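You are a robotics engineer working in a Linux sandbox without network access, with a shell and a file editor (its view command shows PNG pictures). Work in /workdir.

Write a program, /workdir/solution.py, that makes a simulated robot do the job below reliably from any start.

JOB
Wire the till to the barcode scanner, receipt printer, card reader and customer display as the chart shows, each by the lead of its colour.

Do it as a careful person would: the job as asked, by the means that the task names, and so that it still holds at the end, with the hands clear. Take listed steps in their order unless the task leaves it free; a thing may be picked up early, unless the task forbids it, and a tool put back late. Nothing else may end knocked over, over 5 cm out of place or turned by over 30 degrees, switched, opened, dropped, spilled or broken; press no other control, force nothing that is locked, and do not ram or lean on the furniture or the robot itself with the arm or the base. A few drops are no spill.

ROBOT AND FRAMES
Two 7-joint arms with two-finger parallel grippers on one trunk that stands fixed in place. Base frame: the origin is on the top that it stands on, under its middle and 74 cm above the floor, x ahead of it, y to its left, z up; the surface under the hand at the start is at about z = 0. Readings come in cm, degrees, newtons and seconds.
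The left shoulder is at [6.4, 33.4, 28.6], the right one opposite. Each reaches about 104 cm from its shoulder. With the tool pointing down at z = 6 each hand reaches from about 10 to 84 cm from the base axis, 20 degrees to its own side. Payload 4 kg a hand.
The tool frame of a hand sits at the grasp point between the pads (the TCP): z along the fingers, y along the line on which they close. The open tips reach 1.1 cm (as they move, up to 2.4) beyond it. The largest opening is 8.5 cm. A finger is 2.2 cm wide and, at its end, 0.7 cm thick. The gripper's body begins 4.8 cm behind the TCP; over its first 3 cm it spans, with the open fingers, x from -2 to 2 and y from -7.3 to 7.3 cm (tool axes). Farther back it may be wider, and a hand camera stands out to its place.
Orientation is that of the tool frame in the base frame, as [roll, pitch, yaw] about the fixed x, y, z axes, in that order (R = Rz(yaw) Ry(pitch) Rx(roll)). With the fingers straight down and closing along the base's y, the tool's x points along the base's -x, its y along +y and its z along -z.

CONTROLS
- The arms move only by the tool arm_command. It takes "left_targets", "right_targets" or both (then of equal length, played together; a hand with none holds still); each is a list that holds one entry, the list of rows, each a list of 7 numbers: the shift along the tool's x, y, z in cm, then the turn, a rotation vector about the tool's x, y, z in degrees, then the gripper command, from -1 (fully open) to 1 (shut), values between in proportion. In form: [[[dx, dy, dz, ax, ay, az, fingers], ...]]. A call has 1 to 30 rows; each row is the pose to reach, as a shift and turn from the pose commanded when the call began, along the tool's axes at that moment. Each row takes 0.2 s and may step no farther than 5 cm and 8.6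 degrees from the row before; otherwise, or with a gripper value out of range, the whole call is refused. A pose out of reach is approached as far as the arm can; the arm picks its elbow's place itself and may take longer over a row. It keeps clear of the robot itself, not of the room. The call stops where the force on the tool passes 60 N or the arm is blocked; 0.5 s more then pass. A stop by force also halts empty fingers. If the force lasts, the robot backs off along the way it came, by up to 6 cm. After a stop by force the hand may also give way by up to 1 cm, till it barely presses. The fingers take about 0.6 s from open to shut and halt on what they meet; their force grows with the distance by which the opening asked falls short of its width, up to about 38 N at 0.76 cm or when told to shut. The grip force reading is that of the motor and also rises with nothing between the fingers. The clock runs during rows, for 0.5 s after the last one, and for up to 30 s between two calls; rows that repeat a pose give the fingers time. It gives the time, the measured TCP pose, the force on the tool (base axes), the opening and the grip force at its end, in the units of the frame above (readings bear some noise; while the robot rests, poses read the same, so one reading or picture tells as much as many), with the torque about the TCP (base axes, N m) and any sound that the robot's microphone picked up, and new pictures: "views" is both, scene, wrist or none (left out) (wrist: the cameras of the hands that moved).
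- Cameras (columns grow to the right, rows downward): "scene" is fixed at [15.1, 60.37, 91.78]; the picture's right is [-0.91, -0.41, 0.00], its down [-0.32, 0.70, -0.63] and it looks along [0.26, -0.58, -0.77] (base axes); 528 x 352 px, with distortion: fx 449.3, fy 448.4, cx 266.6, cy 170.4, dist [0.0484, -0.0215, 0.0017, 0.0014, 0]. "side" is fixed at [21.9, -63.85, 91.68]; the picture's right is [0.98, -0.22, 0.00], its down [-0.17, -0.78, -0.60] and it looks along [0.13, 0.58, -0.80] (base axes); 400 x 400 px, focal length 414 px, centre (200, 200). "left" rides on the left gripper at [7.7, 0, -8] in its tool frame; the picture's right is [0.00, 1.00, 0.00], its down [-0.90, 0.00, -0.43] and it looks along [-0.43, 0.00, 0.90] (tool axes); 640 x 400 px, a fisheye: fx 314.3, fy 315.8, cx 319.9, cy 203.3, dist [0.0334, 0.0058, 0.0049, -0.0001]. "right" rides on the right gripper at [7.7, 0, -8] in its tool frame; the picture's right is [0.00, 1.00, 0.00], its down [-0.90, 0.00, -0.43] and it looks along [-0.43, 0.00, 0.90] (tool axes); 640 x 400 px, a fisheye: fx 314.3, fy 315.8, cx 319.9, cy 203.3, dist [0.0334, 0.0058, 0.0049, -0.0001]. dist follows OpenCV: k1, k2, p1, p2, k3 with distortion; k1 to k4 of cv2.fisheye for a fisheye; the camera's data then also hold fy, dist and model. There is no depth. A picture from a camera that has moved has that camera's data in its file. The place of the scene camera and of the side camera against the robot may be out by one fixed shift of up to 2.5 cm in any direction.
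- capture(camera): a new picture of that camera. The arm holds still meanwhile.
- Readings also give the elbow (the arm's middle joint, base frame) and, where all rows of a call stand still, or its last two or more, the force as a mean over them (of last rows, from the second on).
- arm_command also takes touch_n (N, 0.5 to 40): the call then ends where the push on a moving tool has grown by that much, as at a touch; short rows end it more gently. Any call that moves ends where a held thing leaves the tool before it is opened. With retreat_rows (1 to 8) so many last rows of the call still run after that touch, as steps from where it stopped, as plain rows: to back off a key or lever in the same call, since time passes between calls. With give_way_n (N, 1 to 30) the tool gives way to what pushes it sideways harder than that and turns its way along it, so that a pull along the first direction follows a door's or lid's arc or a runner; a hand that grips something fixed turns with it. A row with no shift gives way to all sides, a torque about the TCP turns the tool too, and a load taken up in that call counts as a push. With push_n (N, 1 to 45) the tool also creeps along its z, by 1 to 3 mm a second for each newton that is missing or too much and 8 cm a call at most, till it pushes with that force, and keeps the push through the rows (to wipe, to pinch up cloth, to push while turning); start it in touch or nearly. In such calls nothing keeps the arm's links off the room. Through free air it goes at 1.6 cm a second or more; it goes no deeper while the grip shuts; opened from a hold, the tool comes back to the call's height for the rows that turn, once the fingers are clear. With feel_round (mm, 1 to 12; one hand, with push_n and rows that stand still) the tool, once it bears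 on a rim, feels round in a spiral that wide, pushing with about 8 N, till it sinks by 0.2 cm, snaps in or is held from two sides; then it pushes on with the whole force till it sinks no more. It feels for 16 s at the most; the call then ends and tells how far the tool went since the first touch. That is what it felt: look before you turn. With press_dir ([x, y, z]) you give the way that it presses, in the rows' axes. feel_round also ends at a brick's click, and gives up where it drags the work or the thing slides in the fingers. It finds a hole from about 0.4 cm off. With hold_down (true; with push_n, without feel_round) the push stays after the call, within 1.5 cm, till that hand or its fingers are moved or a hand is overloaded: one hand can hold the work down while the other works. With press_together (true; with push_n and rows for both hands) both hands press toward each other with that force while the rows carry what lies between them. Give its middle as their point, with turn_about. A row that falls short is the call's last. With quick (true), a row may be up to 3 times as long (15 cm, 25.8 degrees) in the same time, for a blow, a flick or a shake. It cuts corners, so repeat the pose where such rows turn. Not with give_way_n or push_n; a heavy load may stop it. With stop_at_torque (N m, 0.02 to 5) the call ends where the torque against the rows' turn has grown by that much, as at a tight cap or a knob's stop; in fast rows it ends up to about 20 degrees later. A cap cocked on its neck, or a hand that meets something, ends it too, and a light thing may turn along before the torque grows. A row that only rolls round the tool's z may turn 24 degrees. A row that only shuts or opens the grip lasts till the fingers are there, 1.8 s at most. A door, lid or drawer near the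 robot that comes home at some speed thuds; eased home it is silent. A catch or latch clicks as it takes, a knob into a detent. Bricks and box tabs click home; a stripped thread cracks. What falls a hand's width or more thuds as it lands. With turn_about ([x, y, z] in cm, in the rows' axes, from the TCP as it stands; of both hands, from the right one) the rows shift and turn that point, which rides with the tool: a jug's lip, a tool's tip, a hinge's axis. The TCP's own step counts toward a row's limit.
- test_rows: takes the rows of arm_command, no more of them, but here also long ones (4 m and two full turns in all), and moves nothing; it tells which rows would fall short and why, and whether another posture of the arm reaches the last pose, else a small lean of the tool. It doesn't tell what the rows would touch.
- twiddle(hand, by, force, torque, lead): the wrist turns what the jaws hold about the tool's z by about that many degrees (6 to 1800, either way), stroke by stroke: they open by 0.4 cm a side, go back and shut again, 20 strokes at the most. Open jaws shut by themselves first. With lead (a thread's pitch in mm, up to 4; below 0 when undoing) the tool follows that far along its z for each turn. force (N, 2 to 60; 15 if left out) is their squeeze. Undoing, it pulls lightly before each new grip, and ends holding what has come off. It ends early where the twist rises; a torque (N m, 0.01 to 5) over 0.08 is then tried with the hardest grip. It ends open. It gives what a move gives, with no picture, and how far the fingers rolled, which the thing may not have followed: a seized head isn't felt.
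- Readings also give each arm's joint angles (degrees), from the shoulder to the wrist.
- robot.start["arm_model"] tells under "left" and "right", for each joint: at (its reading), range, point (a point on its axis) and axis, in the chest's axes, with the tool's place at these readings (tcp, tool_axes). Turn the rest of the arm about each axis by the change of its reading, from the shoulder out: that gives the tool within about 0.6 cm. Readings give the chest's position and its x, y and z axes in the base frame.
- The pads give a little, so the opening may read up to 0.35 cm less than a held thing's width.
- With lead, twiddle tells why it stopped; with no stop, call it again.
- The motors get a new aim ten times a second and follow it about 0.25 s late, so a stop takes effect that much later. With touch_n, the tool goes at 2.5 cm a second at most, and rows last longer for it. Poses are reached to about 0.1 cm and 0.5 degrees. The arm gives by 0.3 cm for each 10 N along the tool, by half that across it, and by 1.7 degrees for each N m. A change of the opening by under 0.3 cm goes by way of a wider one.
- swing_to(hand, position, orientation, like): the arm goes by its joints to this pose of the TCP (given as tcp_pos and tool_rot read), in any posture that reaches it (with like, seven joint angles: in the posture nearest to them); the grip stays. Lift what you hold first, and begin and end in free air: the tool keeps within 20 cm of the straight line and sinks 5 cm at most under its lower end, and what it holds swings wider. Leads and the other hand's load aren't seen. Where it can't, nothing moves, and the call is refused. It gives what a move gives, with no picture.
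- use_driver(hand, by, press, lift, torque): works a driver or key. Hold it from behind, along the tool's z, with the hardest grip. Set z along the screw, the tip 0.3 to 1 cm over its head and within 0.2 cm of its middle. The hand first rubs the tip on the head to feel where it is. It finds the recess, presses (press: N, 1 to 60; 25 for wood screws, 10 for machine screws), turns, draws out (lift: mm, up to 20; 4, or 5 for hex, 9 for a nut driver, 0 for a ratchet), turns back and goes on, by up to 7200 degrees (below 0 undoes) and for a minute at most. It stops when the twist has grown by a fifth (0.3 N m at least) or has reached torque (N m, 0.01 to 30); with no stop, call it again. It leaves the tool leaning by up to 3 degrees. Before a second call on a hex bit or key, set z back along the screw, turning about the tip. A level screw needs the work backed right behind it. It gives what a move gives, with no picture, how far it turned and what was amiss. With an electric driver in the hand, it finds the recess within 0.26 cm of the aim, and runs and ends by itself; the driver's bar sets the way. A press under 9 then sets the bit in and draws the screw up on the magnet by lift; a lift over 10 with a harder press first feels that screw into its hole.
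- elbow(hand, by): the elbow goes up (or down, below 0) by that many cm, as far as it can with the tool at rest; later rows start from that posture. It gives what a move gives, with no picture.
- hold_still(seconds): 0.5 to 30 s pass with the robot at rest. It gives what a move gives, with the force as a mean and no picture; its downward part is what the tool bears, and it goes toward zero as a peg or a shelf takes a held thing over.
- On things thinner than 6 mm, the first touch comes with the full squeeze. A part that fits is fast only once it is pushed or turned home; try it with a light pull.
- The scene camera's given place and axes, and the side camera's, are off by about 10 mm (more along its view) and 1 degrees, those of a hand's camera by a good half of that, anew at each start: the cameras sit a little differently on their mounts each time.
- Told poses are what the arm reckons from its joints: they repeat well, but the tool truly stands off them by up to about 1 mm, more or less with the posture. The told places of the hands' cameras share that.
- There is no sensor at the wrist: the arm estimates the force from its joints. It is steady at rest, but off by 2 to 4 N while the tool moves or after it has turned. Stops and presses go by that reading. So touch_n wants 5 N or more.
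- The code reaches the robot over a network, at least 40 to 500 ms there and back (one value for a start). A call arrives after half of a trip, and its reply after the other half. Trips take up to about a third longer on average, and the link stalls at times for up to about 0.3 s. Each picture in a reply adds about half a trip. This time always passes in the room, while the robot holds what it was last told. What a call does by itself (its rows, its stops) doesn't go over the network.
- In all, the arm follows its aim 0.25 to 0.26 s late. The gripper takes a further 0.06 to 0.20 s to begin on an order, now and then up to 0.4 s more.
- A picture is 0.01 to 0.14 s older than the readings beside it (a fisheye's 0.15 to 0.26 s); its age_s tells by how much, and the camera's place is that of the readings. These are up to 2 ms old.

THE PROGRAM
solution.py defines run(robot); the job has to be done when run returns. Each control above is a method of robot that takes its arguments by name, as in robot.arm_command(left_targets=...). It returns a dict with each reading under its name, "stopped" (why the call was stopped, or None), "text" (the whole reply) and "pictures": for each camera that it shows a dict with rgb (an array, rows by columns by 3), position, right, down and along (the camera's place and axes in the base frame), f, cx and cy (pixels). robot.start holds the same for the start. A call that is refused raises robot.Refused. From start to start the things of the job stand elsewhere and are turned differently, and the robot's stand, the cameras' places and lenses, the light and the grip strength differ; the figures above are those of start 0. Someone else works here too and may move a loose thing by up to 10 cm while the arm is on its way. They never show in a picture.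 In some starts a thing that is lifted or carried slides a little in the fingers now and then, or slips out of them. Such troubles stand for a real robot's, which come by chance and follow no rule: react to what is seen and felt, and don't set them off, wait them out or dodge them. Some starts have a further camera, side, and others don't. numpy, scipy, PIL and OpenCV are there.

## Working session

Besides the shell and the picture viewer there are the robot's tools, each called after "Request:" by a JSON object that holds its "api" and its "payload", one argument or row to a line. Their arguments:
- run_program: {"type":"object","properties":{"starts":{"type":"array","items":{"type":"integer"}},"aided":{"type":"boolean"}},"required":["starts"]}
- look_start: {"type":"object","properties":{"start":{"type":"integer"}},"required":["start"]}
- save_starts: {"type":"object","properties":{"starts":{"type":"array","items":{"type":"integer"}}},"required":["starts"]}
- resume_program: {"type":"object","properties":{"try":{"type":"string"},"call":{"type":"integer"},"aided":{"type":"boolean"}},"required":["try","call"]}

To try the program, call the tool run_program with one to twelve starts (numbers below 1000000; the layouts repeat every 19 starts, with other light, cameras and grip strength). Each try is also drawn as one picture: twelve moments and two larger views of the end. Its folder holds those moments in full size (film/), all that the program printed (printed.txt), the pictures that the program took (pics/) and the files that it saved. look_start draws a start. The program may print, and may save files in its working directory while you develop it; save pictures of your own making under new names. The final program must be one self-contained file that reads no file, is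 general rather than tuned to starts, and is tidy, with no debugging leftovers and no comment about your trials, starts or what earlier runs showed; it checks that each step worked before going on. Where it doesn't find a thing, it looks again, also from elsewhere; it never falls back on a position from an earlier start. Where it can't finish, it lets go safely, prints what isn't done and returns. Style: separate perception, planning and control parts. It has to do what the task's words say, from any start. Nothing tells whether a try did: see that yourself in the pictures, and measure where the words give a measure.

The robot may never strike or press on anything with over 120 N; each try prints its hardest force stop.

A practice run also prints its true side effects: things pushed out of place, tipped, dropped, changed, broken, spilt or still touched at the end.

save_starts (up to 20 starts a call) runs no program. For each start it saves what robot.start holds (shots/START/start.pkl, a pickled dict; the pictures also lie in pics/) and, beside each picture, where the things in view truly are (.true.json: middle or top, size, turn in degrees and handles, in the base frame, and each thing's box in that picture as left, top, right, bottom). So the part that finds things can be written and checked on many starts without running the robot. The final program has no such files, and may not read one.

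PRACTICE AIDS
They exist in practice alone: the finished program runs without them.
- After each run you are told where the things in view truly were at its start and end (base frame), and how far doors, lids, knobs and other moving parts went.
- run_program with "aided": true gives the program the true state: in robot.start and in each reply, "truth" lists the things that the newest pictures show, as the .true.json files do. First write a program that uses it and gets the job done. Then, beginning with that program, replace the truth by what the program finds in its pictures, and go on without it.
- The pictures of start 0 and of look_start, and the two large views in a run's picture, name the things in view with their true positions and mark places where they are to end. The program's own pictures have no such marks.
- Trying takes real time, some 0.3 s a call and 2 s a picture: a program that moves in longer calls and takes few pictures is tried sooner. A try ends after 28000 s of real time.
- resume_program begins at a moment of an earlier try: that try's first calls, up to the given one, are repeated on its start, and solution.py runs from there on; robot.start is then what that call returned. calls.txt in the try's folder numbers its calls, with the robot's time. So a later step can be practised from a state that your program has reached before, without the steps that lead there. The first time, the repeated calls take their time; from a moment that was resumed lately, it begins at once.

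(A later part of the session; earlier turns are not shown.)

```bash
cd /workdir && cat src/d_plugs.py src/e_bench.py
```

```text
# ======================================================================================
# Perception: plugs
# ======================================================================================

@dataclass(eq=False)
class Plug:
    """A plug: the pose of its body's middle, x toward the tip and z through a broad side."""
    colour: str
    pose: Pose
    score: float = 0.0          # how well its outline fits the pictures, up to 1
    view: View = None           # the first of those pictures
    twin: Pose = None           # the lead's other plug, if it lies so close that their outlines merge

    @property
    def shape(self):
        return SHAPES[self.colour]


def prism(xs, widths, heights, is_round):
    """The corners of a box or a cone between two stations of the x axis."""
    angles = np.linspace(0.0, 2 * np.pi, 12, endpoint=False)
    section = np.column_stack([np.cos(angles), np.sin(angles)]) * 1.02 if is_round else grid([-1, 1], [-1, 1])
    return np.concatenate([np.column_stack([np.full(len(section), x), section * (w / 2, h / 2)])
                           for x, w, h in zip(xs, widths, heights)])


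@cache
def plug_parts(shape):
    """The corners of the body, the boot and the metal tip."""
    half, boot = shape.length / 2, (2 * BOOT[1], 2 * CABLE_RADIUS)
    body = prism((-half, half), [shape.width] * 2, [shape.height] * 2, shape.round)
    if not shape.round:
        body = np.concatenate([body - 0.09 * np.sign(body) * (1 - axis) for axis in np.eye(3)])
    return (body,
            prism((-half, -half - BOOT[0] - 0.5), boot, boot, True),
            prism((half, half + shape.tip), *[[size - 0.12] * 2 for size in shape.hole], shape.round))


def outside(points, corners):
    """How far 2-D points lie outside the convex hull of the corners; negative inside."""
    hull = corners[cv2.convexHull(corners.astype(np.float32), returnPoints=False)[:, 0]]
    normals = (np.roll(hull, -1, axis=0) - hull)[:, ::-1] * (1, -1)
    normals /= np.linalg.norm(normals, axis=1)[:, None] + 1e-12
    return (points @ normals.T - np.sum(hull * normals, axis=1)).max(axis=1)


def thin_parts(view, colour, radius):
    """1 where a colour's patch is too narrow to hold a disc of that radius in pixels."""
    core = view.depth_inside[colour] > radius
    from_core = cv2.distanceTransform((~core).astype(np.uint8), cv2.DIST_L2, 5)
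    return np.clip((from_core - radius - 1.5) / 1.5, 0.0, 1.0)


class PlugPatch:
    """The pixels of one view round a plug, to be explained by the plug's outline."""

    def __init__(self, view, plug, margin=0.7):
        self.view, self.shape = view, plug.shape
        self.distance = view.distance(plug.pose.p)
        axis = (plug.pose.p - view.pose.p) / self.distance
        across = np.cross(axis, view.pose.R[:, 1])
        across /= np.linalg.norm(across)
        self.axes = np.column_stack([across, np.cross(axis, across), axis])
        self.pixel = self.distance / view.camera.lens.f[0]
        stride = max(1, round(0.06 / self.pixel))
        span = np.arange(-4.5, 4.5, stride * self.pixel) / self.pixel
        pixels = np.round(view.project(plug.pose.p)) + np.round(grid(span, span))
        points = self.flatten(view.rays(pixels))
        half = self.shape.length / 2
        zone = prism((-half - BOOT[0] + margin - 0.1, half + self.shape.tip - margin),
                     [self.shape.width] * 2, [self.shape.height] * 2, self.shape.round)
        near = outside(points, self.flatten(plug.pose.carry(zone) - view.pose.p)) < margin
        pixels, points = pixels[near], points[near]
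        others = np.max([remap(view.colour[c], pixels) for c in COLOURS if c != plug.colour], axis=0)
        keep = (remap(view.free, pixels) > 0.99) & (others < 0.4)
        self.share = keep.mean()
        if plug.twin is not None:
            for part in plug_parts(self.shape):
                keep &= outside(points, self.flatten(plug.twin.carry(part) - view.pose.p)) > 0.2
        self.pixels, self.points = pixels[keep], points[keep]
        self.seen = np.minimum(remap(view.colour[plug.colour], pixels), 1.0)[keep]
        self.cable = remap(thin_parts(view, plug.colour, 0.45 / self.pixel), pixels)[keep]

    def flatten(self, rays):
        d = rays @ self.axes
        return d[:, :2] / d[:, 2:] * self.distance

    def cover(self, pose, grow=0.0):
        """How much of each pixel the body, the boot and the tip fill."""
        body, boot, tip = (outside(self.points, self.flatten(pose.carry(part) - self.view.pose.p)) / self.pixel
                           for part in plug_parts(self.shape))
        body, boot, tip = ndtr((grow - body) / 1.2), ndtr((grow - boot) / 1.2), ndtr((-grow - tip) / 1.2)
        if pose.local(self.view.pose.p)[0] > self.shape.length / 2:
            return body * (1.0 - tip), boot * (1.0 - body), tip
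        return body, boot * (1.0 - body), tip * (1.0 - body)

    def misfit(self, pose, grow):
        body, boot, _ = self.cover(pose, grow)
        excess = body + boot - self.seen
        return np.where(excess < 0.0, excess * (1.0 - 0.85 * self.cable), excess)

    def score(self, pose, grow):
        """The worst of: the body is filled, the boot is filled, the rest is empty, the tip is grey."""
        body, boot, tip = self.cover(pose, grow)
        rest, filled = np.clip(1.0 - body - boot, 0.0, 1.0), np.minimum(self.seen / 0.6, 1.0)
        grey = np.linalg.norm(remap(self.view.chroma, self.pixels), axis=1) > 0.12

        def mean(values, weights):
            return (np.sum(values * weights ** 3) + 1.5) / (np.sum(weights ** 3) + 2.0)

        counts = 1.0 - 0.4 * self.cable
        return float(min(mean(filled, body), 0.15 + mean(filled, boot), mean(1.0 - filled, rest * counts),
                         0.4 + mean(grey * (1.0 - filled), tip * counts)))


def fit_plug(views, plug, spread, rounds=2):
    """The plug moved to fit the views; spread is how far it may be off along and about its own axes."""
    spread = np.asarray(spread, float)
    loose, start = spread > 0, plug.pose

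    def placed(x):
        step = np.zeros(6)
        step[loose] = x[1:] * spread[loose]
        return start.nudged(step)

    x = np.zeros(1 + loose.sum())
    for _ in range(rounds):
        patches = [p for p in (PlugPatch(v, replace(plug, pose=placed(x))) for v in views) if p.share > 0.3]
        if not patches:
            return replace(plug, score=0.0)
        weights = [1.0 / (1.0 + (ndimage.uniform_filter1d(np.abs(p.misfit(placed(x), x[0])), 5) / 0.7) ** 4)
                   for p in patches]

        def misfit(x):
            return np.concatenate([p.misfit(placed(x), x[0]) * w for p, w in zip(patches, weights)]
                                  + [1.0 * x[1:], 2.0 * x[:1]])

        x = least_squares(misfit, x, method="lm", max_nfev=25 * len(x), ftol=1e-4, xtol=1e-4).x
    score = np.average([p.score(placed(x), x[0]) for p in patches], weights=[p.share ** 4 for p in patches])
    return replace(plug, pose=placed(x), score=float(score), view=views[0])


ON_DESK = (1.0, 1.0, 0.0, 0.0, 0.0, 20.0)
SURE, DOUBTFUL = 0.62, 0.4      # scores of a plug's outline


def overlapping(a, b):
    """Whether two plugs' bodies can't both be where they are thought to be."""
    x, y, _ = np.abs(a.pose.local(b.pose.carry(grid([-0.9, 0.0, 0.9], [0.0], [0.0])))).T
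    return bool(np.any((x < a.shape.length / 2) & (y < 0.72 * a.shape.width)))


def plug_guesses(view, colour):
    """Level poses on the desk for the patches of this colour that are too thick to be cable."""
    shape = SHAPES[colour]
    depth = blur(view.depth_inside[colour], 1.5)
    rows, columns = np.nonzero((depth == cv2.dilate(depth, np.ones((9, 9)))) & (depth > 1.8))
    rays = view.rays(np.column_stack([columns, rows]))
    reach = (shape.height / 2 - view.pose.p[2]) / np.minimum(rays[:, 2], -1e-3)
    radius = depth[rows, columns] * reach / view.camera.lens.f[0]
    side = shape.width / 2 + 0.55
    probes = np.array([(x, y * shape.width, 1.0) for x in (-0.9, 0.0, 0.9) for y in (-0.3, 0.0, 0.3)]
                      + [(x, 0.0, 1.5) for x in (-1.8, -2.2, -2.6)] + [(2.1, 0.0, -3.0)]
                      + [(x, y, -0.7) for x in (-1.0, 0.0, 1.0) for y in (-side, side)]
                      + [(-2.3, y, -1.5) for y in (-0.7, 0.7)])
    x, y, heading = grid(*[np.arange(-1.5, 1.6, 0.25)] * 2, np.radians(np.arange(0.0, 360.0, 8.0))).T[..., None]
    offsets = np.stack(np.broadcast_arrays(x + probes[:, 0] * np.cos(heading) - probes[:, 1] * np.sin(heading),
                                           y + probes[:, 0] * np.sin(heading) + probes[:, 1] * np.cos(heading),
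                                           0.0), -1)
    soft, guesses = blur(np.minimum(view.colour[colour], 1.0) * view.free, 1.0), []
    for i in np.argsort(-radius):
        spot = view.pose.p + reach[i] * rays[i]
        if 0.36 < radius[i] < 1.8 and reach[i] < 60.0 and all(np.linalg.norm(spot - g.pose.p) > 1.2 for g in guesses):
            merit = view.sample(soft, spot + offsets) @ probes[:, 2]
            least = max(6.5, merit.max() - 3.0)
            for _ in range(4):
                best = np.argmax(merit)
                if merit[best] > least:
                    pose = level_pose(spot + (x[best, 0], y[best, 0], 0.0), np.degrees(heading[best, 0]))
                    guesses.append(Plug(colour, pose))
                    alike = (np.hypot(x - x[best], y - y[best]) < 1.05) & (np.cos(heading - heading[best]) > 0.0)
                    merit[alike[:, 0]] = 0.0
    return guesses


def find_plugs(view, colour):
    """Plugs of one colour that may lie on the desk, the likeliest first."""
    guesses = plug_guesses(view, colour)
    fits = [fit_plug([view], guess, ON_DESK) for guess in guesses]
    for a, b in combinations(guesses, 2):
        if np.linalg.norm(a.pose.p - b.pose.p) < 3.4 and not overlapping(a, b):
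            a = fit_plug([view], replace(a, twin=b.pose), ON_DESK)
            b = fit_plug([view], replace(b, twin=a.pose), ON_DESK)
            if min(a.score, b.score) > SURE + 0.1 and not overlapping(a, b):
                fits += [replace(a, twin=b.pose), b]
    return sorted(fits, key=lambda plug: -plug.score)


def crossings(view, plug):
    """The stations along a plug at which a lead of another colour lies on it."""
    shape = plug.shape
    xs = np.arange(-shape.length / 2, shape.length / 2 + shape.tip, 0.1)
    top = plug.pose.carry(grid(xs, np.array([-0.3, 0.0, 0.3]) * shape.width, [shape.height / 2]))
    others = np.max([view.sample(view.colour[c], top) for c in COLOURS if c != plug.colour], axis=0)
    return xs[others.reshape(len(xs), -1).max(axis=1) > 0.6]


def slip_of(view, held):
    """How far a held plug's tip has sunk and how far the plug has pitched; None if it isn't seen.

    Three steps in the plug's width tell: the front of its body, the rear, and the end of its boot.
    """
    shape, pose = held.shape, view.tool @ held.pose
    half, top = shape.length / 2, shape.height / 2 - 0.04
    front, rear = ((half + 0.02, 0.0, top), (-half - 0.16, 0.0, -0.3)) if shape.round else (
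        (half - 0.12, 0.0, top), (-half - 0.09, 0.0, -top))
    marks = np.array([front, rear, (-half - BOOT[0] - 0.16, 0.0, 0.0)])
    level = np.percentile(view.sample(view.colour[held.colour], pose.carry(np.linspace(marks[0], marks[2], 20))), 70)
    if level < 0.3:
        return None
    image = np.clip(1.25 * view.colour[held.colour] / level - 0.15, 0.0, 1.0)
    scale = view.camera.lens.f[0] / view.distance(pose.p)
    strips = (0.2 if shape.round else 0.45, shape.width / 2 - 0.05, 0.55)
    offsets = [0.0]
    for uv, strip, sign, reach in zip(view.project(pose.carry(marks)), strips, (1, -1, -1), (16.0, 7.0, 6.0)):
        profile = cv2.blur(image, (2 * round(strip * scale) + 1, 1))
        offset, _ = find_edges(sign * blur(profile, 0.8), uv[None] + (0.0, offsets[-1]), np.array([[0.0, 1.0]]), reach)
        offsets.append(offsets[-1] + offset[0])

    def misses(slip):
        moved = pose.nudged([slip[0], 0.0, -slip[1], 0.0, -slip[2], 0.0])
        rows = view.project(moved.carry(marks))[:, 1] - view.project(pose.carry(marks))[:, 1]
        return np.r_[(rows - offsets[1:]) / (0.6, 1.2, 0.8), slip / (0.08, 0.3, 12.0)]

    _, sunk, pitch = least_squares(misses, np.zeros(3)).x
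    return sunk - (half + shape.tip) * np.sin(np.radians(pitch)), pitch


def trace_cable(view, plug, length=20.0, step=0.5):
    """Level frames along the cable from the plug's boot on, x pointing back toward the plug."""
    point = plug.pose.carry((-plug.shape.length / 2 - BOOT[0], 0.0, 0.0)) * (1, 1, 0)
    heading, frames = plug.pose.heading, []
    evidence = np.maximum(np.minimum(view.colour[plug.colour], 1.0), 0.4 * np.minimum(view.any_colour, 1.0))
    bends, reaches = np.arange(-30.0, 31.0, 3.0), np.arange(0.3, 1.6, 0.2)
    for _ in range(int(length / step)):
        ways = np.array([ahead(heading + bend) for bend in bends])
        merit = view.sample(evidence, point + 0.3 * UP - reaches[:, None, None] * ways).mean(axis=0)
        best = np.argmax(ndimage.gaussian_filter1d(merit, 1.5) - 0.1 * (bends / 30.0) ** 2)
        if merit[best] < 0.35:
            break
        heading, point = heading + bends[best], point - step * ways[best]
        frames.append(level_pose(point, heading))
    return frames

# ======================================================================================
# Perception: what is known of the desk
# ======================================================================================

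def seated_pose(socket, short=0.0):
    """The pose of a plug that is home in the socket, or short of it by so much."""
    return level_pose(socket.p - (socket.shape.length / 2 + short) * ahead(socket.heading), socket.heading)


def combined(old, new):
    """Two measurements of one socket as one."""
    best, other = sorted((old, new), key=lambda s: s.error)
    share = best.error ** 2 / (best.error ** 2 + other.error ** 2)
    return replace(best, p=best.p + share * (other.p - best.p), views=old.views + new.views,
                   heading=best.heading + share * float(wrap(other.heading - best.heading)))


class Bench:
    """The sockets and plugs seen so far, and which socket each end of each lead belongs in."""

    def __init__(self):
        self.sockets = []       # all that were seen, before they are told apart
        self.ports = {}         # (colour, TILL or DEVICE) -> Socket
        self.filled = set()     # the ports that hold their plug
        self.plugs = []         # the loose plugs
        self.tried = []         # where the fingers have shifted or missed a plug

    def note_sockets(self, view):
        for socket in find_sockets(view):
            twins = [s for s in self.sockets if np.linalg.norm(s.p - socket.p) < 2.5]
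            self.sockets = [s for s in self.sockets if s not in twins] + [reduce(combined, twins, socket)]

    def till_sockets(self):
        """The plain sockets that stand side by side on one front, with that front's heading."""
        plain = [s for s in self.sockets if s.stripe is None]

        def row_of(socket):
            places = seated_pose(socket).local([s.p for s in plain]) - (socket.shape.length / 2, 0.0, 0.0)
            return [s for s, (x, y, _) in zip(plain, places) if abs(x) < 0.8 + 0.06 * abs(y) and abs(y) < 21.0]

        row = max(map(row_of, plain), key=len, default=[])
        if len(row) < len(COLOURS):
            return row
        row = sorted(row, key=lambda s: s.error)[:len(COLOURS)]
        points = np.array([s.p for s in row])
        normal = np.linalg.svd(points[:, :2] - points[:, :2].mean(axis=0))[2][1]
        normal *= np.sign(normal @ ahead(row[0].heading)[:2])
        return [replace(s, heading=float(np.degrees(np.arctan2(normal[1], normal[0])))) for s in row]

    def device_socket(self, colour):
        matching = (s for s in self.sockets if s.stripe == colour and s.shape == SHAPES[colour])
        return min(matching, key=lambda s: s.error, default=None)

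    def work_out_wiring(self):
        """Pairs each device with the till's socket that bears the same word. False if unsure."""
        till, devices = self.till_sockets(), [self.device_socket(colour) for colour in COLOURS]
        if len(till) < len(COLOURS) or None in devices:
            return False
        words = {s: label_of(s) for s in till + devices}
        ranking = sorted(((sum(likeness(words[t], words[d]) for t, d in zip(order, devices)), order)
                          for order in permutations(till)
                          if all(t.shape == d.shape for t, d in zip(order, devices))), key=lambda r: -r[0])
        if len(ranking) < 2 or ranking[0][0] - ranking[1][0] < 0.3:
            return False
        for colour, socket, device in zip(COLOURS, ranking[0][1], devices):
            self.ports[colour, TILL], self.ports[colour, DEVICE] = socket, device
        self.plugs = [plug for plug in self.plugs if self.before_row(plug.pose.p)]
        return True

    def open_ports(self, colour=None):
        return [port for port in self.ports if port not in self.filled and colour in (None, port[0])]

    def refresh(self, port, view):
        """Measures a port's socket anew. False if it isn't where it was; a moved device is then followed."""
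        socket = self.ports[port]
        seen = measure_socket(view, socket)
        if seen is not None and port[1] == TILL:
            self.ports[port] = replace(combined(socket, seen), heading=socket.heading)
        elif seen is not None:
            self.ports[port] = combined(socket, seen) if np.linalg.norm(seen.p - socket.p) < 0.4 else seen
        elif port[1] == DEVICE:
            self.ports[port] = next((s for s in find_sockets(view) if s.stripe == port[0]), socket)
        return seen is not None

    def blocks(self, with_plugs):
        """Boxes on the desk that cover the appliances and the seated plugs: (frame, half sizes)."""
        for (colour, end), socket in self.ports.items():
            width, setback, height = TILL_OUTLINE if end == TILL else DEVICE_OUTLINES[colour]
            frame = level_pose(socket.p * (1, 1, 0) + DEPTH * ahead(socket.heading), socket.heading)
            yield frame, (DEPTH, width / 2, FRONT_HEIGHT)
            yield frame, (DEPTH - setback, width / 2, height)
            if with_plugs and (colour, end) in self.filled:
                shape = socket.shape
                yield frame, (DEPTH + shape.length + BOOT[0] + 0.5, shape.width / 2, SOCKET_HEIGHT + shape.height / 2)

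    def clearance(self, points, with_plugs=True):
        """The least distance of the points from the appliances and the seated plugs; negative inside."""
        least = np.inf
        for frame, half in self.blocks(with_plugs):
            beyond = np.abs(frame.local(points)) - half
            least = min(least, np.min(np.linalg.norm(np.maximum(beyond, 0.0), axis=-1)
                                      + np.minimum(beyond.max(axis=-1), 0.0)))
        return least

    def before_row(self, point):
        """Whether a point lies on the robot's side of the appliances' backs, and in none of them."""
        if not self.ports:
            return True
        till = self.ports[COLOURS[0], TILL]
        return (point - till.p) @ ahead(till.heading) < 10.0 and self.clearance(point[None], False) > 0.0

    def note_plugs(self, view, lenient=False):
        """Takes in the loose plugs that the view shows, and forgets those that it should have shown.

        A doubtful outline counts only where a plug was before, or when lenient.
        """
        for colour in COLOURS:
            known = [plug for plug in self.plugs if plug.colour == colour]
            seats = [seated_pose(self.ports[port]) for port in self.filled if port[0] == colour]
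            fits, kept = find_plugs(view, colour), []
            sure = [plug for plug in fits if plug.score > SURE]
            hidden = [plug for plug in known if not shows(view, plug)]
            doubtful = [plug for plug in fits if SURE >= plug.score > DOUBTFUL
                        and (lenient or any(overlapping(plug, old) for old in known))]
            for plug in sure + hidden + doubtful:
                if (self.before_row(plug.pose.p) and not any(overlapping(plug, other) for other in kept)
                        and (plug in hidden or not any(in_line(view, plug.pose.p, seat) for seat in seats))):
                    kept.append(plug)
            limit = 2 - len(seats) if self.ports else None
            self.plugs = [plug for plug in self.plugs if plug.colour != colour] + kept[:limit]

    def forget(self, plug):
        self.plugs = [other for other in self.plugs if not (other.colour == plug.colour and overlapping(other, plug))]

    def tries(self, point):
        """How often the fingers have worked at this place without getting a plug ready."""
        return sum(np.linalg.norm((point - tried)[:2]) < 0.8 for tried in self.tried)


def shows(view, plug):
    """Whether the view has the plug's place in plain sight."""
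    corners = plug.pose.carry(np.concatenate(plug_parts(plug.shape)))
    return view.distance(plug.pose.p) < 36.0 and view.sees(corners).all()


def in_line(view, point, seat):
    """Whether a point lies on the camera's line of sight to a plug at the seat."""
    rays = seat.carry(grid(np.arange(-2.4, 1.5, 0.6), [0.0], [0.0])) - view.pose.p
    return np.min(np.linalg.norm(np.cross(point - view.pose.p, rays), axis=1) / np.linalg.norm(rays, axis=1)) < 0.9


def seating_gap(view, socket, colour):
    """How far the plug stands out of its socket; None if the view shows no plug there."""
    seat = seated_pose(socket)
    plug = fit_plug([view], Plug(colour, seat), (0.8, 0.5, 0.03, 0.0, 1.0, 3.0))
    return -seat.local(plug.pose.p)[0] if plug.score > DOUBTFUL else None
```

```bash
cd /workdir && cat src/f_kinematics.py src/g_grasps.py
```

```text
# ======================================================================================
# Planning: postures of the arms
# ======================================================================================

SIDE = {"left": 1.0, "right": -1.0}
SHOULDER = np.array([6.0, 33.0, 28.6])
UPPER_ARM, FOREARM, WRIST_TO_TCP = 42.08, 31.43, 30.95
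JOINT_LOW = np.array([-175.0, -126.0, -175.0, 2.0, -175.0, -117.0, -175.0])
JOINT_HIGH = np.array([175.0, 126.0, 175.0, 145.0, 175.0, 117.0, 175.0])
SWIVELS = np.arange(-50.0, 71.0, 5.0)       # of the elbow about the line from shoulder to wrist; + is outward
PARK, HUB = np.array([27.0, 45.0, 30.0]), np.array([34.0, 18.0, 34.0])      # for the left hand


def on_side(hand, point):
    return np.asarray(point, float) * (1.0, SIDE[hand], 1.0)


def other_hand(hand):
    return HANDS[1 - HANDS.index(hand)]


def mirrored(joints, bend):
    """The same posture with a bending joint folded the other way and its neighbours turned round."""
    joints = joints.copy()
    joints[:, bend] *= -1.0
    joints[:, [bend - 1, bend + 1]] += 180.0
    return wrap(joints)


def postures(hand, pose):
    """All joint angles that reach the pose, and for each a cost that grows near the joints' limits."""
    side, shoulder = SIDE[hand], on_side(hand, SHOULDER)
    wrist = pose.p - WRIST_TO_TCP * pose.R[:, 2]
    span = np.linalg.norm(wrist - shoulder)
    if (not UPPER_ARM - FOREARM < span < UPPER_ARM + FOREARM
            or np.linalg.norm((pose.p - on_side(other_hand(hand), PARK))[:2]) < 20.0):
        return np.zeros((1, 7)), np.full(1, np.inf)
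    axis = (wrist - shoulder) / span
    up = UP - axis[2] * axis
    up /= np.linalg.norm(up)
    along = (UPPER_ARM ** 2 - FOREARM ** 2 + span ** 2) / (2 * span)
    swivel = np.radians(SWIVELS)[:, None]
    elbow = shoulder + along * axis + np.sqrt(UPPER_ARM ** 2 - along ** 2) * (
        np.cos(swivel) * up + side * np.sin(swivel) * np.cross(up, axis))
    frame, angles = Rotation.identity(len(SWIVELS)), []
    for link in (elbow - shoulder, wrist - elbow, pose.R[:, 2]):
        x, y, z = frame.apply(link, inverse=True).T
        angles += [np.arctan2(y, x), np.arctan2(np.hypot(x, y), z)]
        frame = frame * Rotation.from_euler("ZY", np.column_stack(angles[-2:]))
    x, y, _ = frame.apply(-pose.R[:, 0], inverse=True).T
    joints = np.degrees(np.column_stack(angles + [np.arctan2(y, x)])) * (-side, 1, side, 1, side, 1, side)
    for bend in (1, 5):
        joints = np.concatenate([joints, mirrored(joints, bend)])
    margin = np.minimum(joints - JOINT_LOW, JOINT_HIGH - joints) * (1, 1, 1, 2.5, 1, 1, 1)
    cost = np.sum(np.maximum(25.0 - margin, 0.0) ** 2, axis=1) / 100.0 + np.tile((SWIVELS - 10.0) ** 2 / 2500.0, 4)
    from_post = np.linalg.norm(np.linspace(elbow, wrist, 5)[..., :2], axis=-1).min(axis=0)
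    allowed = (margin.min(axis=1) > 7.0) & np.tile((elbow[:, 2] > 32.0) & (from_post > 12.0), 4)
    return joints, np.where(allowed, cost, np.inf)


def plan_postures(hand, poses, start=None, near=None, end=None, spin=False):
    """The cheapest unbroken chain of postures through the poses, and its cost (inf if there is none).

    It joins on to the joint angles start and end, or else begins as close to near as is cheap.
    With spin, the hand may turn the long way round, as only an empty one can.
    """
    stages = [postures(hand, pose) for pose in poses]
    if start is not None:
        stages.insert(0, (np.array([start]), np.zeros(1)))
    if end is not None:
        stages[-1] = (np.array([end]), np.zeros(1))
    total, choices = stages[0][1], []
    if near is not None:
        total = total + 0.01 * np.abs(stages[0][0] - near).sum(axis=1)
    for (before, _), (after, cost) in zip(stages, stages[1:]):
        change = np.abs(after[:, None] - before[None]) * (1, 1, 1, 1, 1, 1, 0.15 if spin else 1)
        totals = total + np.where(change.max(axis=2) < 60.0, np.sum(change ** 2, axis=2) / 2500.0, np.inf)
        choices.append(totals.argmin(axis=1))
        total = totals.min(axis=1) + cost
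    picks = [total.argmin()]
    for choice in reversed(choices):
        picks.insert(0, choice[picks[0]])
    return [joints[pick] for (joints, _), pick in zip(stages, picks)][-len(poses):], float(total.min())


def line(start, goal, pace=12.0):
    """Poses along the straight way, from the first after the start up to the goal."""
    way = start.step_to(goal)
    count = int(np.ceil(max(1.0, np.linalg.norm(way[:3]) / pace, np.linalg.norm(way[3:]) / (2.5 * pace))))
    return [start.nudged(way * k / count) for k in range(1, count + 1)]


def through(*poses, pace=12.0):
    """The straight ways from each pose to the next as one list, the first pose included."""
    return [poses[0]] + [pose for a, b in zip(poses, poses[1:]) for pose in line(a, b, pace)]


def at_height(pose, z):
    return pose.shifted((z - pose.p[2]) * UP)


@dataclass
class Assignment:
    """A hand for a route, and the posture to begin it in."""
    hand: str
    route: list
    joints: np.ndarray
    cost: float


def assign(route, now):
    """The hand that best follows the route, given both arms' joint angles now; None if neither can."""
    plans = {hand: plan_postures(hand, route, near=now[hand]) for hand in now}
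    hand = min(plans, key=lambda h: plans[h][1])
    chain, cost = plans[hand]
    return Assignment(hand, route, chain[0], cost) if np.isfinite(cost) else None

# ======================================================================================
# Planning: grasps
# ======================================================================================

TRAVEL_HEIGHT = 18.0
STATIONS = (-0.35, -0.1, -0.7, -1.0, -1.3)      # of the pads along a plug that is to be plugged in
CROWDED = 0.12                                  # cm2 of other things that a grasp may disregard


@dataclass
class Grasp:
    """Where the pads close: a level frame on the desk, with x along what they grip."""
    frame: Pose
    width: float
    opening: float
    crowding: float = 0.0

    @property
    def on_body(self):
        return self.width > 2 * BOOT[1]

    @property
    def tool(self):
        """The tips reach nearly to the desk, but pass over any cables that lie beside a plug's body."""
        gap = 0.07 if not self.on_body else 0.2 if self.crowding < CROWDED else min(0.5, self.width / 3)
        return tool_pose(self.frame.p + (finger_reach(self.width) + gap) * UP, self.frame.heading)


def footprint(plug, along=0.0):
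    return level_pose(plug.pose.p * (1, 1, 0) + along * ahead(plug.pose.heading), plug.pose.heading)


def body_grasps(plug, stations=STATIONS):
    """The grasps by which a plug can be plugged in, the best first."""
    width = plug.shape.width
    return [Grasp(footprint(plug, station), width, width + slack) for slack in (1.6, 1.1, 0.75) for station in stations]


def handling_grasps(plug, cable):
    """All grasps by which a plug can be moved about, the best first: its body, its boot, its cable."""
    rear = [Grasp(frame, 2 * CABLE_RADIUS, opening) for frame in cable for opening in (2.4, 1.6)]
    return body_grasps(plug) + rear[:4] + body_grasps(plug, (0.6, 1.2, 1.8, -1.8)) + rear[4:]


@cache
def hand_outline(opening):
    """Points on the edges of the fingers, the gripper's body and its camera, in the tool frame."""
    half, tip = opening / 2, finger_reach(opening)
    z, x, y = np.array([(-24.0, 4.6, 4.6), (-9.5, 4.0, 4.6), (-9.0, 2.0, 6.7), (-7.2, 2.0, max(6.7, half + 3.0)),
                        (tip - 5.1, 1.9, half + 3.15), (tip - 4.3, 1.4, half + 2.8), (tip - 3.3, 1.1, half + 1.5),
                        (tip, 1.1, half + 0.75)]).T
    zs = np.r_[np.arange(z[0], -9.0, 2.0), np.arange(-9.0, tip, 0.5), tip]
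    body = [np.column_stack([a * np.interp(zs, z, x), b * np.interp(zs, z, y), zs])
            for a, b in grid([-1, 1], [-1, -0.5, 0, 0.5, 1])]
    return np.concatenate(body + [grid([5.0, 7.5, 10.0], [-2.3, 0.0, 2.3], [-12.0, -9.0, -6.5])])


def room(bench, tools, opening):
    """How clear of the appliances and the seated plugs the hand stays in all of these poses."""
    return bench.clearance(np.concatenate([tool.carry(hand_outline(opening)) for tool in tools]))


def cornered(bench, plug):
    return not any(room(bench, [grasp.tool], grasp.opening) > 0.25 for grasp in body_grasps(plug))


def neighbours(bench, plug):
    """Points all over the other loose plugs."""
    points = [np.zeros((0, 3))]
    for other in bench.plugs:
        if other.colour != plug.colour or not overlapping(other, plug):
            body, boot, tip = plug_parts(other.shape)
            points.append(other.pose.carry(np.concatenate([body, body * (0.3, 1.0, 1.0), boot, tip])))
    return np.concatenate(points)


def any_within(points, frame, half_length, half_width):
    return bool(np.any(np.all(np.abs(frame.local(points)[:, :2]) < (half_length, half_width), axis=1)))


def taken_area(views, frame, xs, ys, ignored=None, fine=True):
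    """How much of a patch of desk no view shows to be clear; the ignored colour counts as clear."""
    dx, dy, zs = (0.2, 0.12, np.arange(0.15, 2.6, 0.3)) if fine else (0.3, 0.3, (0.2, 0.7))
    points = frame.carry(grid(np.arange(*xs, dx), np.arange(*ys, dy), zs))
    taken = np.ones(len(points), bool)
    for view in views:
        uv = view.project(points)
        thing = remap(view.things, uv) > 0.5
        if ignored is not None:
            thing &= remap(view.near_colour[ignored], uv) < 0.15
        taken &= thing | (remap(view.free, uv) < 0.99)
    return taken.reshape(-1, len(zs)).any(axis=1).sum() * dx * dy


def crowding(views, grasp, colour):
    """The area of things where the fingers come down, and of other leads where they close."""
    half, xs = grasp.opening / 2, (-PAD_HALF - 0.2, PAD_HALF + 0.21)
    inner = min(grasp.width / 2 + 0.25, half - 0.1) if grasp.on_body else 0.0
    return sum(taken_area(views, grasp.frame, xs, sorted(side * np.array(ys)), ignored)
               for side in (-1, 1) for ys, ignored in (((half - 0.05, half + 0.9), None), ((inner, half), colour)))


def rated(bench, views, plug, grasps):
    """Those of the grasps for which the hand has room, each with its cost."""
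    others, across = neighbours(bench, plug), plug.pose.carry(grid(crossings(views[0], plug), [0.0], [0.0]))
    for rank, grasp in enumerate(grasps):
        if room(bench, [grasp.tool], grasp.opening) > 0.25:
            grasp = replace(grasp, crowding=crowding(views, grasp, plug.colour))
            barred = (any_within(others, grasp.frame, PAD_HALF + 0.1, grasp.opening / 2 + 0.9)
                      or any_within(across, grasp.frame, PAD_HALF + 0.2, 1.0))
            yield (0.005 * rank + (0.3 if grasp.on_body else 1.0) * max(grasp.crowding - CROWDED, 0.0)
                   + 2.0 * barred + bench.tries(grasp.frame.p)), grasp


def direct_grasp(bench, views, plug):
    """The best grasp for plugging in; None if the plug has to be moved first."""
    cost, grasp = min(rated(bench, views, plug, body_grasps(plug)), key=lambda r: r[0], default=(np.inf, None))
    return grasp if cost < 0.7 and plug.score > SURE else None


def trails(plug, grasp):
    """Whether the grasp is so far back on the cable that the plug hangs loose from it."""
    return np.linalg.norm(grasp.frame.p - plug.pose.p) > 4.0


def lifting_route(plug, grasp):
    """The tool's way off the desk; it first draws back where the plug trails, or a lead lies on its front."""
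    draw = trails(plug, grasp) or np.any(crossings(plug.view, plug) > plug.pose.local(grasp.frame.p)[0])
    return [grasp.tool, grasp.tool.shifted(-3.0 * draw * ahead(grasp.frame.heading) + 1.2 * UP)]


# ======================================================================================
# Planning: routes, and the order of work
# ======================================================================================

def overhead_pose(plug, turned=0.0):
    """The hand at travel height with its camera nearly straight above the plug."""
    heading = plug.pose.heading + turned
    return tool_pose(footprint(plug).p + 4.0 * ahead(heading) + TRAVEL_HEIGHT * UP, heading)


def socket_view_pose(socket, aside=0.0, back=7.0, height=TRAVEL_HEIGHT, lean=0.0):
    """The hand before and above the socket, which it sees below its fingers."""
    spot = socket.p * (1, 1, 0) - back * ahead(socket.heading) + aside * leftward(socket.heading)
    return tool_pose(spot + height * UP, socket.heading, lean)


def next_row_view(bench, looked):
    """From where to look next along the row of appliances, as far as its line is known."""
    if not bench.sockets:
        return tool_pose((28.0, 0.0, 24.0), 35.0 * (len(looked) % 3 - 1), 10.0)
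    best = min(bench.sockets, key=lambda s: s.error)
    row = replace(best, heading=float(np.median([s.heading for s in bench.sockets])))
    good = [seated_pose(row).local(s.p)[1] for s in bench.sockets if s.error < 0.12]
    known = [seated_pose(row).local(s.p)[1] for s in bench.sockets]
    before = [seated_pose(row).local(pose.p)[1] for pose in looked]

    def need(aside):
        unseen = min([abs(aside - y) for y in good] + [12.0])
        beyond = max(aside - max(known), min(known) - aside, 0.0)
        return unseen - 0.7 * max(beyond - 10.0, 0.0) - sum(max(14.0 - abs(aside - y), 0.0) for y in before)

    return socket_view_pose(row, max(np.arange(-90.0, 91.0, 2.0), key=need), back=9.0, lean=15.0)


def till_front(bench):
    """A socket that stands for the middle of the till's front."""
    sockets = [bench.ports[colour, TILL] for colour in COLOURS]
    return replace(sockets[0], p=np.mean([socket.p for socket in sockets], axis=0))


def search_poses(bench):
    """Places from which to look down on the desk before the row, the likeliest first."""
    places = ((0, 10), (22, 10), (-22, 10), (10, 24), (-10, 24), (42, 10), (-42, 10), (30, 26), (-30, 26))
    return [socket_view_pose(till_front(bench), aside, back, 24.0, -12.0) for aside, back in places]


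def plugging_route(plug, socket):
    """The tool's way from above the plug, down to it and on to the socket."""
    tool = body_grasps(plug)[0].tool
    home = seated_pose(socket) @ plug.pose.inverse() @ tool
    return through(overhead_pose(plug), tool, at_height(tool, 12.0), socket_view_pose(socket), home)


def task_cost(bench, plug, port, now):
    """How little it suits to put this plug into this port next."""
    socket, colour = bench.ports[port], plug.colour
    seat, task = seated_pose(socket), assign(plugging_route(plug, socket), now)
    cost = 0.1 * min(task.cost if task else np.inf, 40.0) + 0.05 * np.linalg.norm(plug.pose.p - socket.p)
    cost += 4.0 if cornered(bench, plug) else 1.5 * (direct_grasp(bench, [plug.view], plug) is None)
    cost += 2.0 * (plug.score <= SURE) - 10.0 * (len(bench.open_ports(colour)) == 1)
    far_end = bench.ports[colour, DEVICE if port[1] == TILL else TILL]
    for other in bench.plugs:
        x, y, _ = seat.local(other.pose.p)
        if other.colour != colour:
            cost += np.exp(-(y / 3.0) ** 2 - (x / 12.0) ** 2)
        elif other is not plug:
            cost += 1.0 * (plug.pose.local(other.pose.p)[1] * seat.local(far_end.p)[1] < 0.0)
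            cost -= 2.5 * (bench.clearance(other.pose.p[None], False) < 7.0)
    return cost


# ======================================================================================
# Planning: moving a plug to where it can be taken
# ======================================================================================

@dataclass
class Manoeuvre:
    """A plug moved on the desk, in a grasp or, with none, raked by the shut fingers."""
    cost: float
    task: Assignment
    route: list
    grasp: Grasp
    result: Plug


def frames_round(frame, trailing):
    """Level frames near one; for a plug that trails behind its cable, only those that draw it back."""
    ways = ([(180.0 + bend, bend) for bend in range(-60, 61, 20)] if trailing
            else product(range(0, 360, 30), (0.0, -35.0, 35.0)))
    return [frame.nudged([*distance * ahead(bearing), 0.0, 0.0, twist])
            for (bearing, twist), distance in product(ways, (4.0, 6.0, 8.0, 11.0, 14.0))]


def frames_before_till(bench):
    """Level frames all over the desk before the till, facing it."""
    front = till_front(bench)
    middle = level_pose(front.p * (1, 1, 0), front.heading)
    return [middle.nudged([x, y, 0, 0, 0, 0]) for x, y in grid(np.arange(-25.0, -8.0, 3.0), np.arange(-30.0, 31.0, 3.0))]


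def clear_spots(bench, views, plug, grasp, frames, origin):
    """Where the grasp could lay the plug down, the clearest and nearest to origin first: (grasp, plug) there."""
    others, spots = neighbours(bench, plug), []
    anchors = [bench.ports[port].p for port in bench.filled if port[0] == plug.colour]
    for frame in frames:
        grip, there = replace(grasp, frame=frame), replace(plug, pose=frame @ grasp.frame.inverse() @ plug.pose)
        if (bench.before_row(there.pose.p) and all(np.linalg.norm(frame.p - p) < LEAD_REACH for p in anchors)
                and room(bench, [grip.tool], grasp.opening) > 0.8 and room(bench, [body_grasps(there)[0].tool], 3.3) > 2.0):
            way = origin.step_to(frame)
            cost = (taken_area(views, footprint(there), (-2.6, 2.8), (-2.4, 2.5), plug.colour, fine=False)
                    + taken_area(views, frame, (-1.4, 1.5), (-1.5, 1.6), plug.colour, fine=False)
                    + 0.3 * taken_area(views, footprint(there), (-1.8, 1.2), (-2.4, 2.5), fine=False)
                    + 6.0 * any_within(others, footprint(there), 3.5, 3.2) + 2.0 * bench.tries(there.pose.p)
                    + 0.12 * np.linalg.norm(way[:3]) + 0.008 * abs(way[5]))
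            spots.append((cost, grip, there))
    return [spot[1:] for spot in sorted(spots, key=lambda spot: spot[0])]


def plan_shift(bench, plug, socket, now):
    """The best way to lift a plug to where it can be taken to its socket, or to draw it clear by its cable."""
    views = [plug.view]
    grasps = sorted(rated(bench, views, plug, handling_grasps(plug, trace_cable(plug.view, plug))), key=lambda r: r[0])
    reachable = (r for r in grasps if assign(through(at_height(r[1].tool, TRAVEL_HEIGHT), r[1].tool), now))
    for cost, grasp in islice(reachable, 6):
        trailing = trails(plug, grasp)
        for frames in [frames_round(grasp.frame, trailing)] + [frames_before_till(bench)] * (not trailing):
            spots = clear_spots(bench, views, plug, grasp, frames, grasp.frame)
            useful = (spot for spot in spots[:60] if trailing or assign(plugging_route(spot[1], socket), now))
            for grip, there in islice(useful, 8):
                route, lift = lifting_route(plug, grasp), 2.0 * UP
                if not trailing:
                    lift = np.clip(0.35 * np.linalg.norm(grip.frame.p - grasp.frame.p), 3.0, 10.0) * UP
                    route.append(route[-1].shifted(lift - UP))
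                route += [grip.tool.shifted(lift), grip.tool]
                task = assign(through(at_height(route[0], TRAVEL_HEIGHT), *route), now)
                if task is not None and room(bench, through(*route, pace=2.0), grasp.width) > 0.2:
                    return Manoeuvre(cost, task, route, grasp, there)
    return None


def plan_rake(bench, plug, now):
    """The best way to scrape a plug away from a front with the shut fingers; None if there is none."""
    socket = min(bench.ports.values(), key=lambda s: np.linalg.norm(s.p - plug.pose.p))
    inward, options = ahead(socket.heading), []
    pull = -np.clip(8.0 - bench.clearance(plug.pose.p[None], False), 3.0, 7.0) * inward
    spots = [(footprint(plug, x).p, r) for x, r in ((0.0, plug.shape.width / 2), (-2.5, BOOT[2]), (1.8, 0.5))]
    spots += [(frame.p, CABLE_RADIUS) for frame in trace_cable(plug.view, plug)[1:12:2]]
    for (rank, (spot, radius)), short in product(enumerate(spots), np.arange(0.0, 1.6, 0.15)):
        tips = spot + (radius + PAD_HALF + 0.25 - short) * inward + 0.3 * UP
        start = tool_pose(tips, socket.heading, 10.0).nudged([0, 0, -finger_reach(0.0), 0, 0, 0])
        if room(bench, line(start.shifted(-0.1 * pull), start.shifted(pull), pace=1.0), 0.0) > 0.15:
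            swept = taken_area([plug.view], level_pose(spot, socket.heading), (-4.0, 2.8), (-1.0, 1.0), plug.colour)
            options.append((0.3 + 0.6 * short + 0.04 * rank + 0.05 * swept + bench.tries(start.p), start))
    for cost, start in sorted(options, key=lambda option: option[0])[:6]:
        route = [start, start.shifted(pull)]
        task = assign(through(at_height(start, TRAVEL_HEIGHT), *route), now)
        if task is not None:
            return Manoeuvre(cost, task, route, None, replace(plug, pose=plug.pose.shifted(0.7 * pull)))
    return None


def plan_manoeuvre(bench, plug, socket, now):
    options = [plan_shift(bench, plug, socket, now), plan_rake(bench, plug, now) if cornered(bench, plug) else None]
    return min(filter(None, options), key=lambda manoeuvre: manoeuvre.cost, default=None)
```

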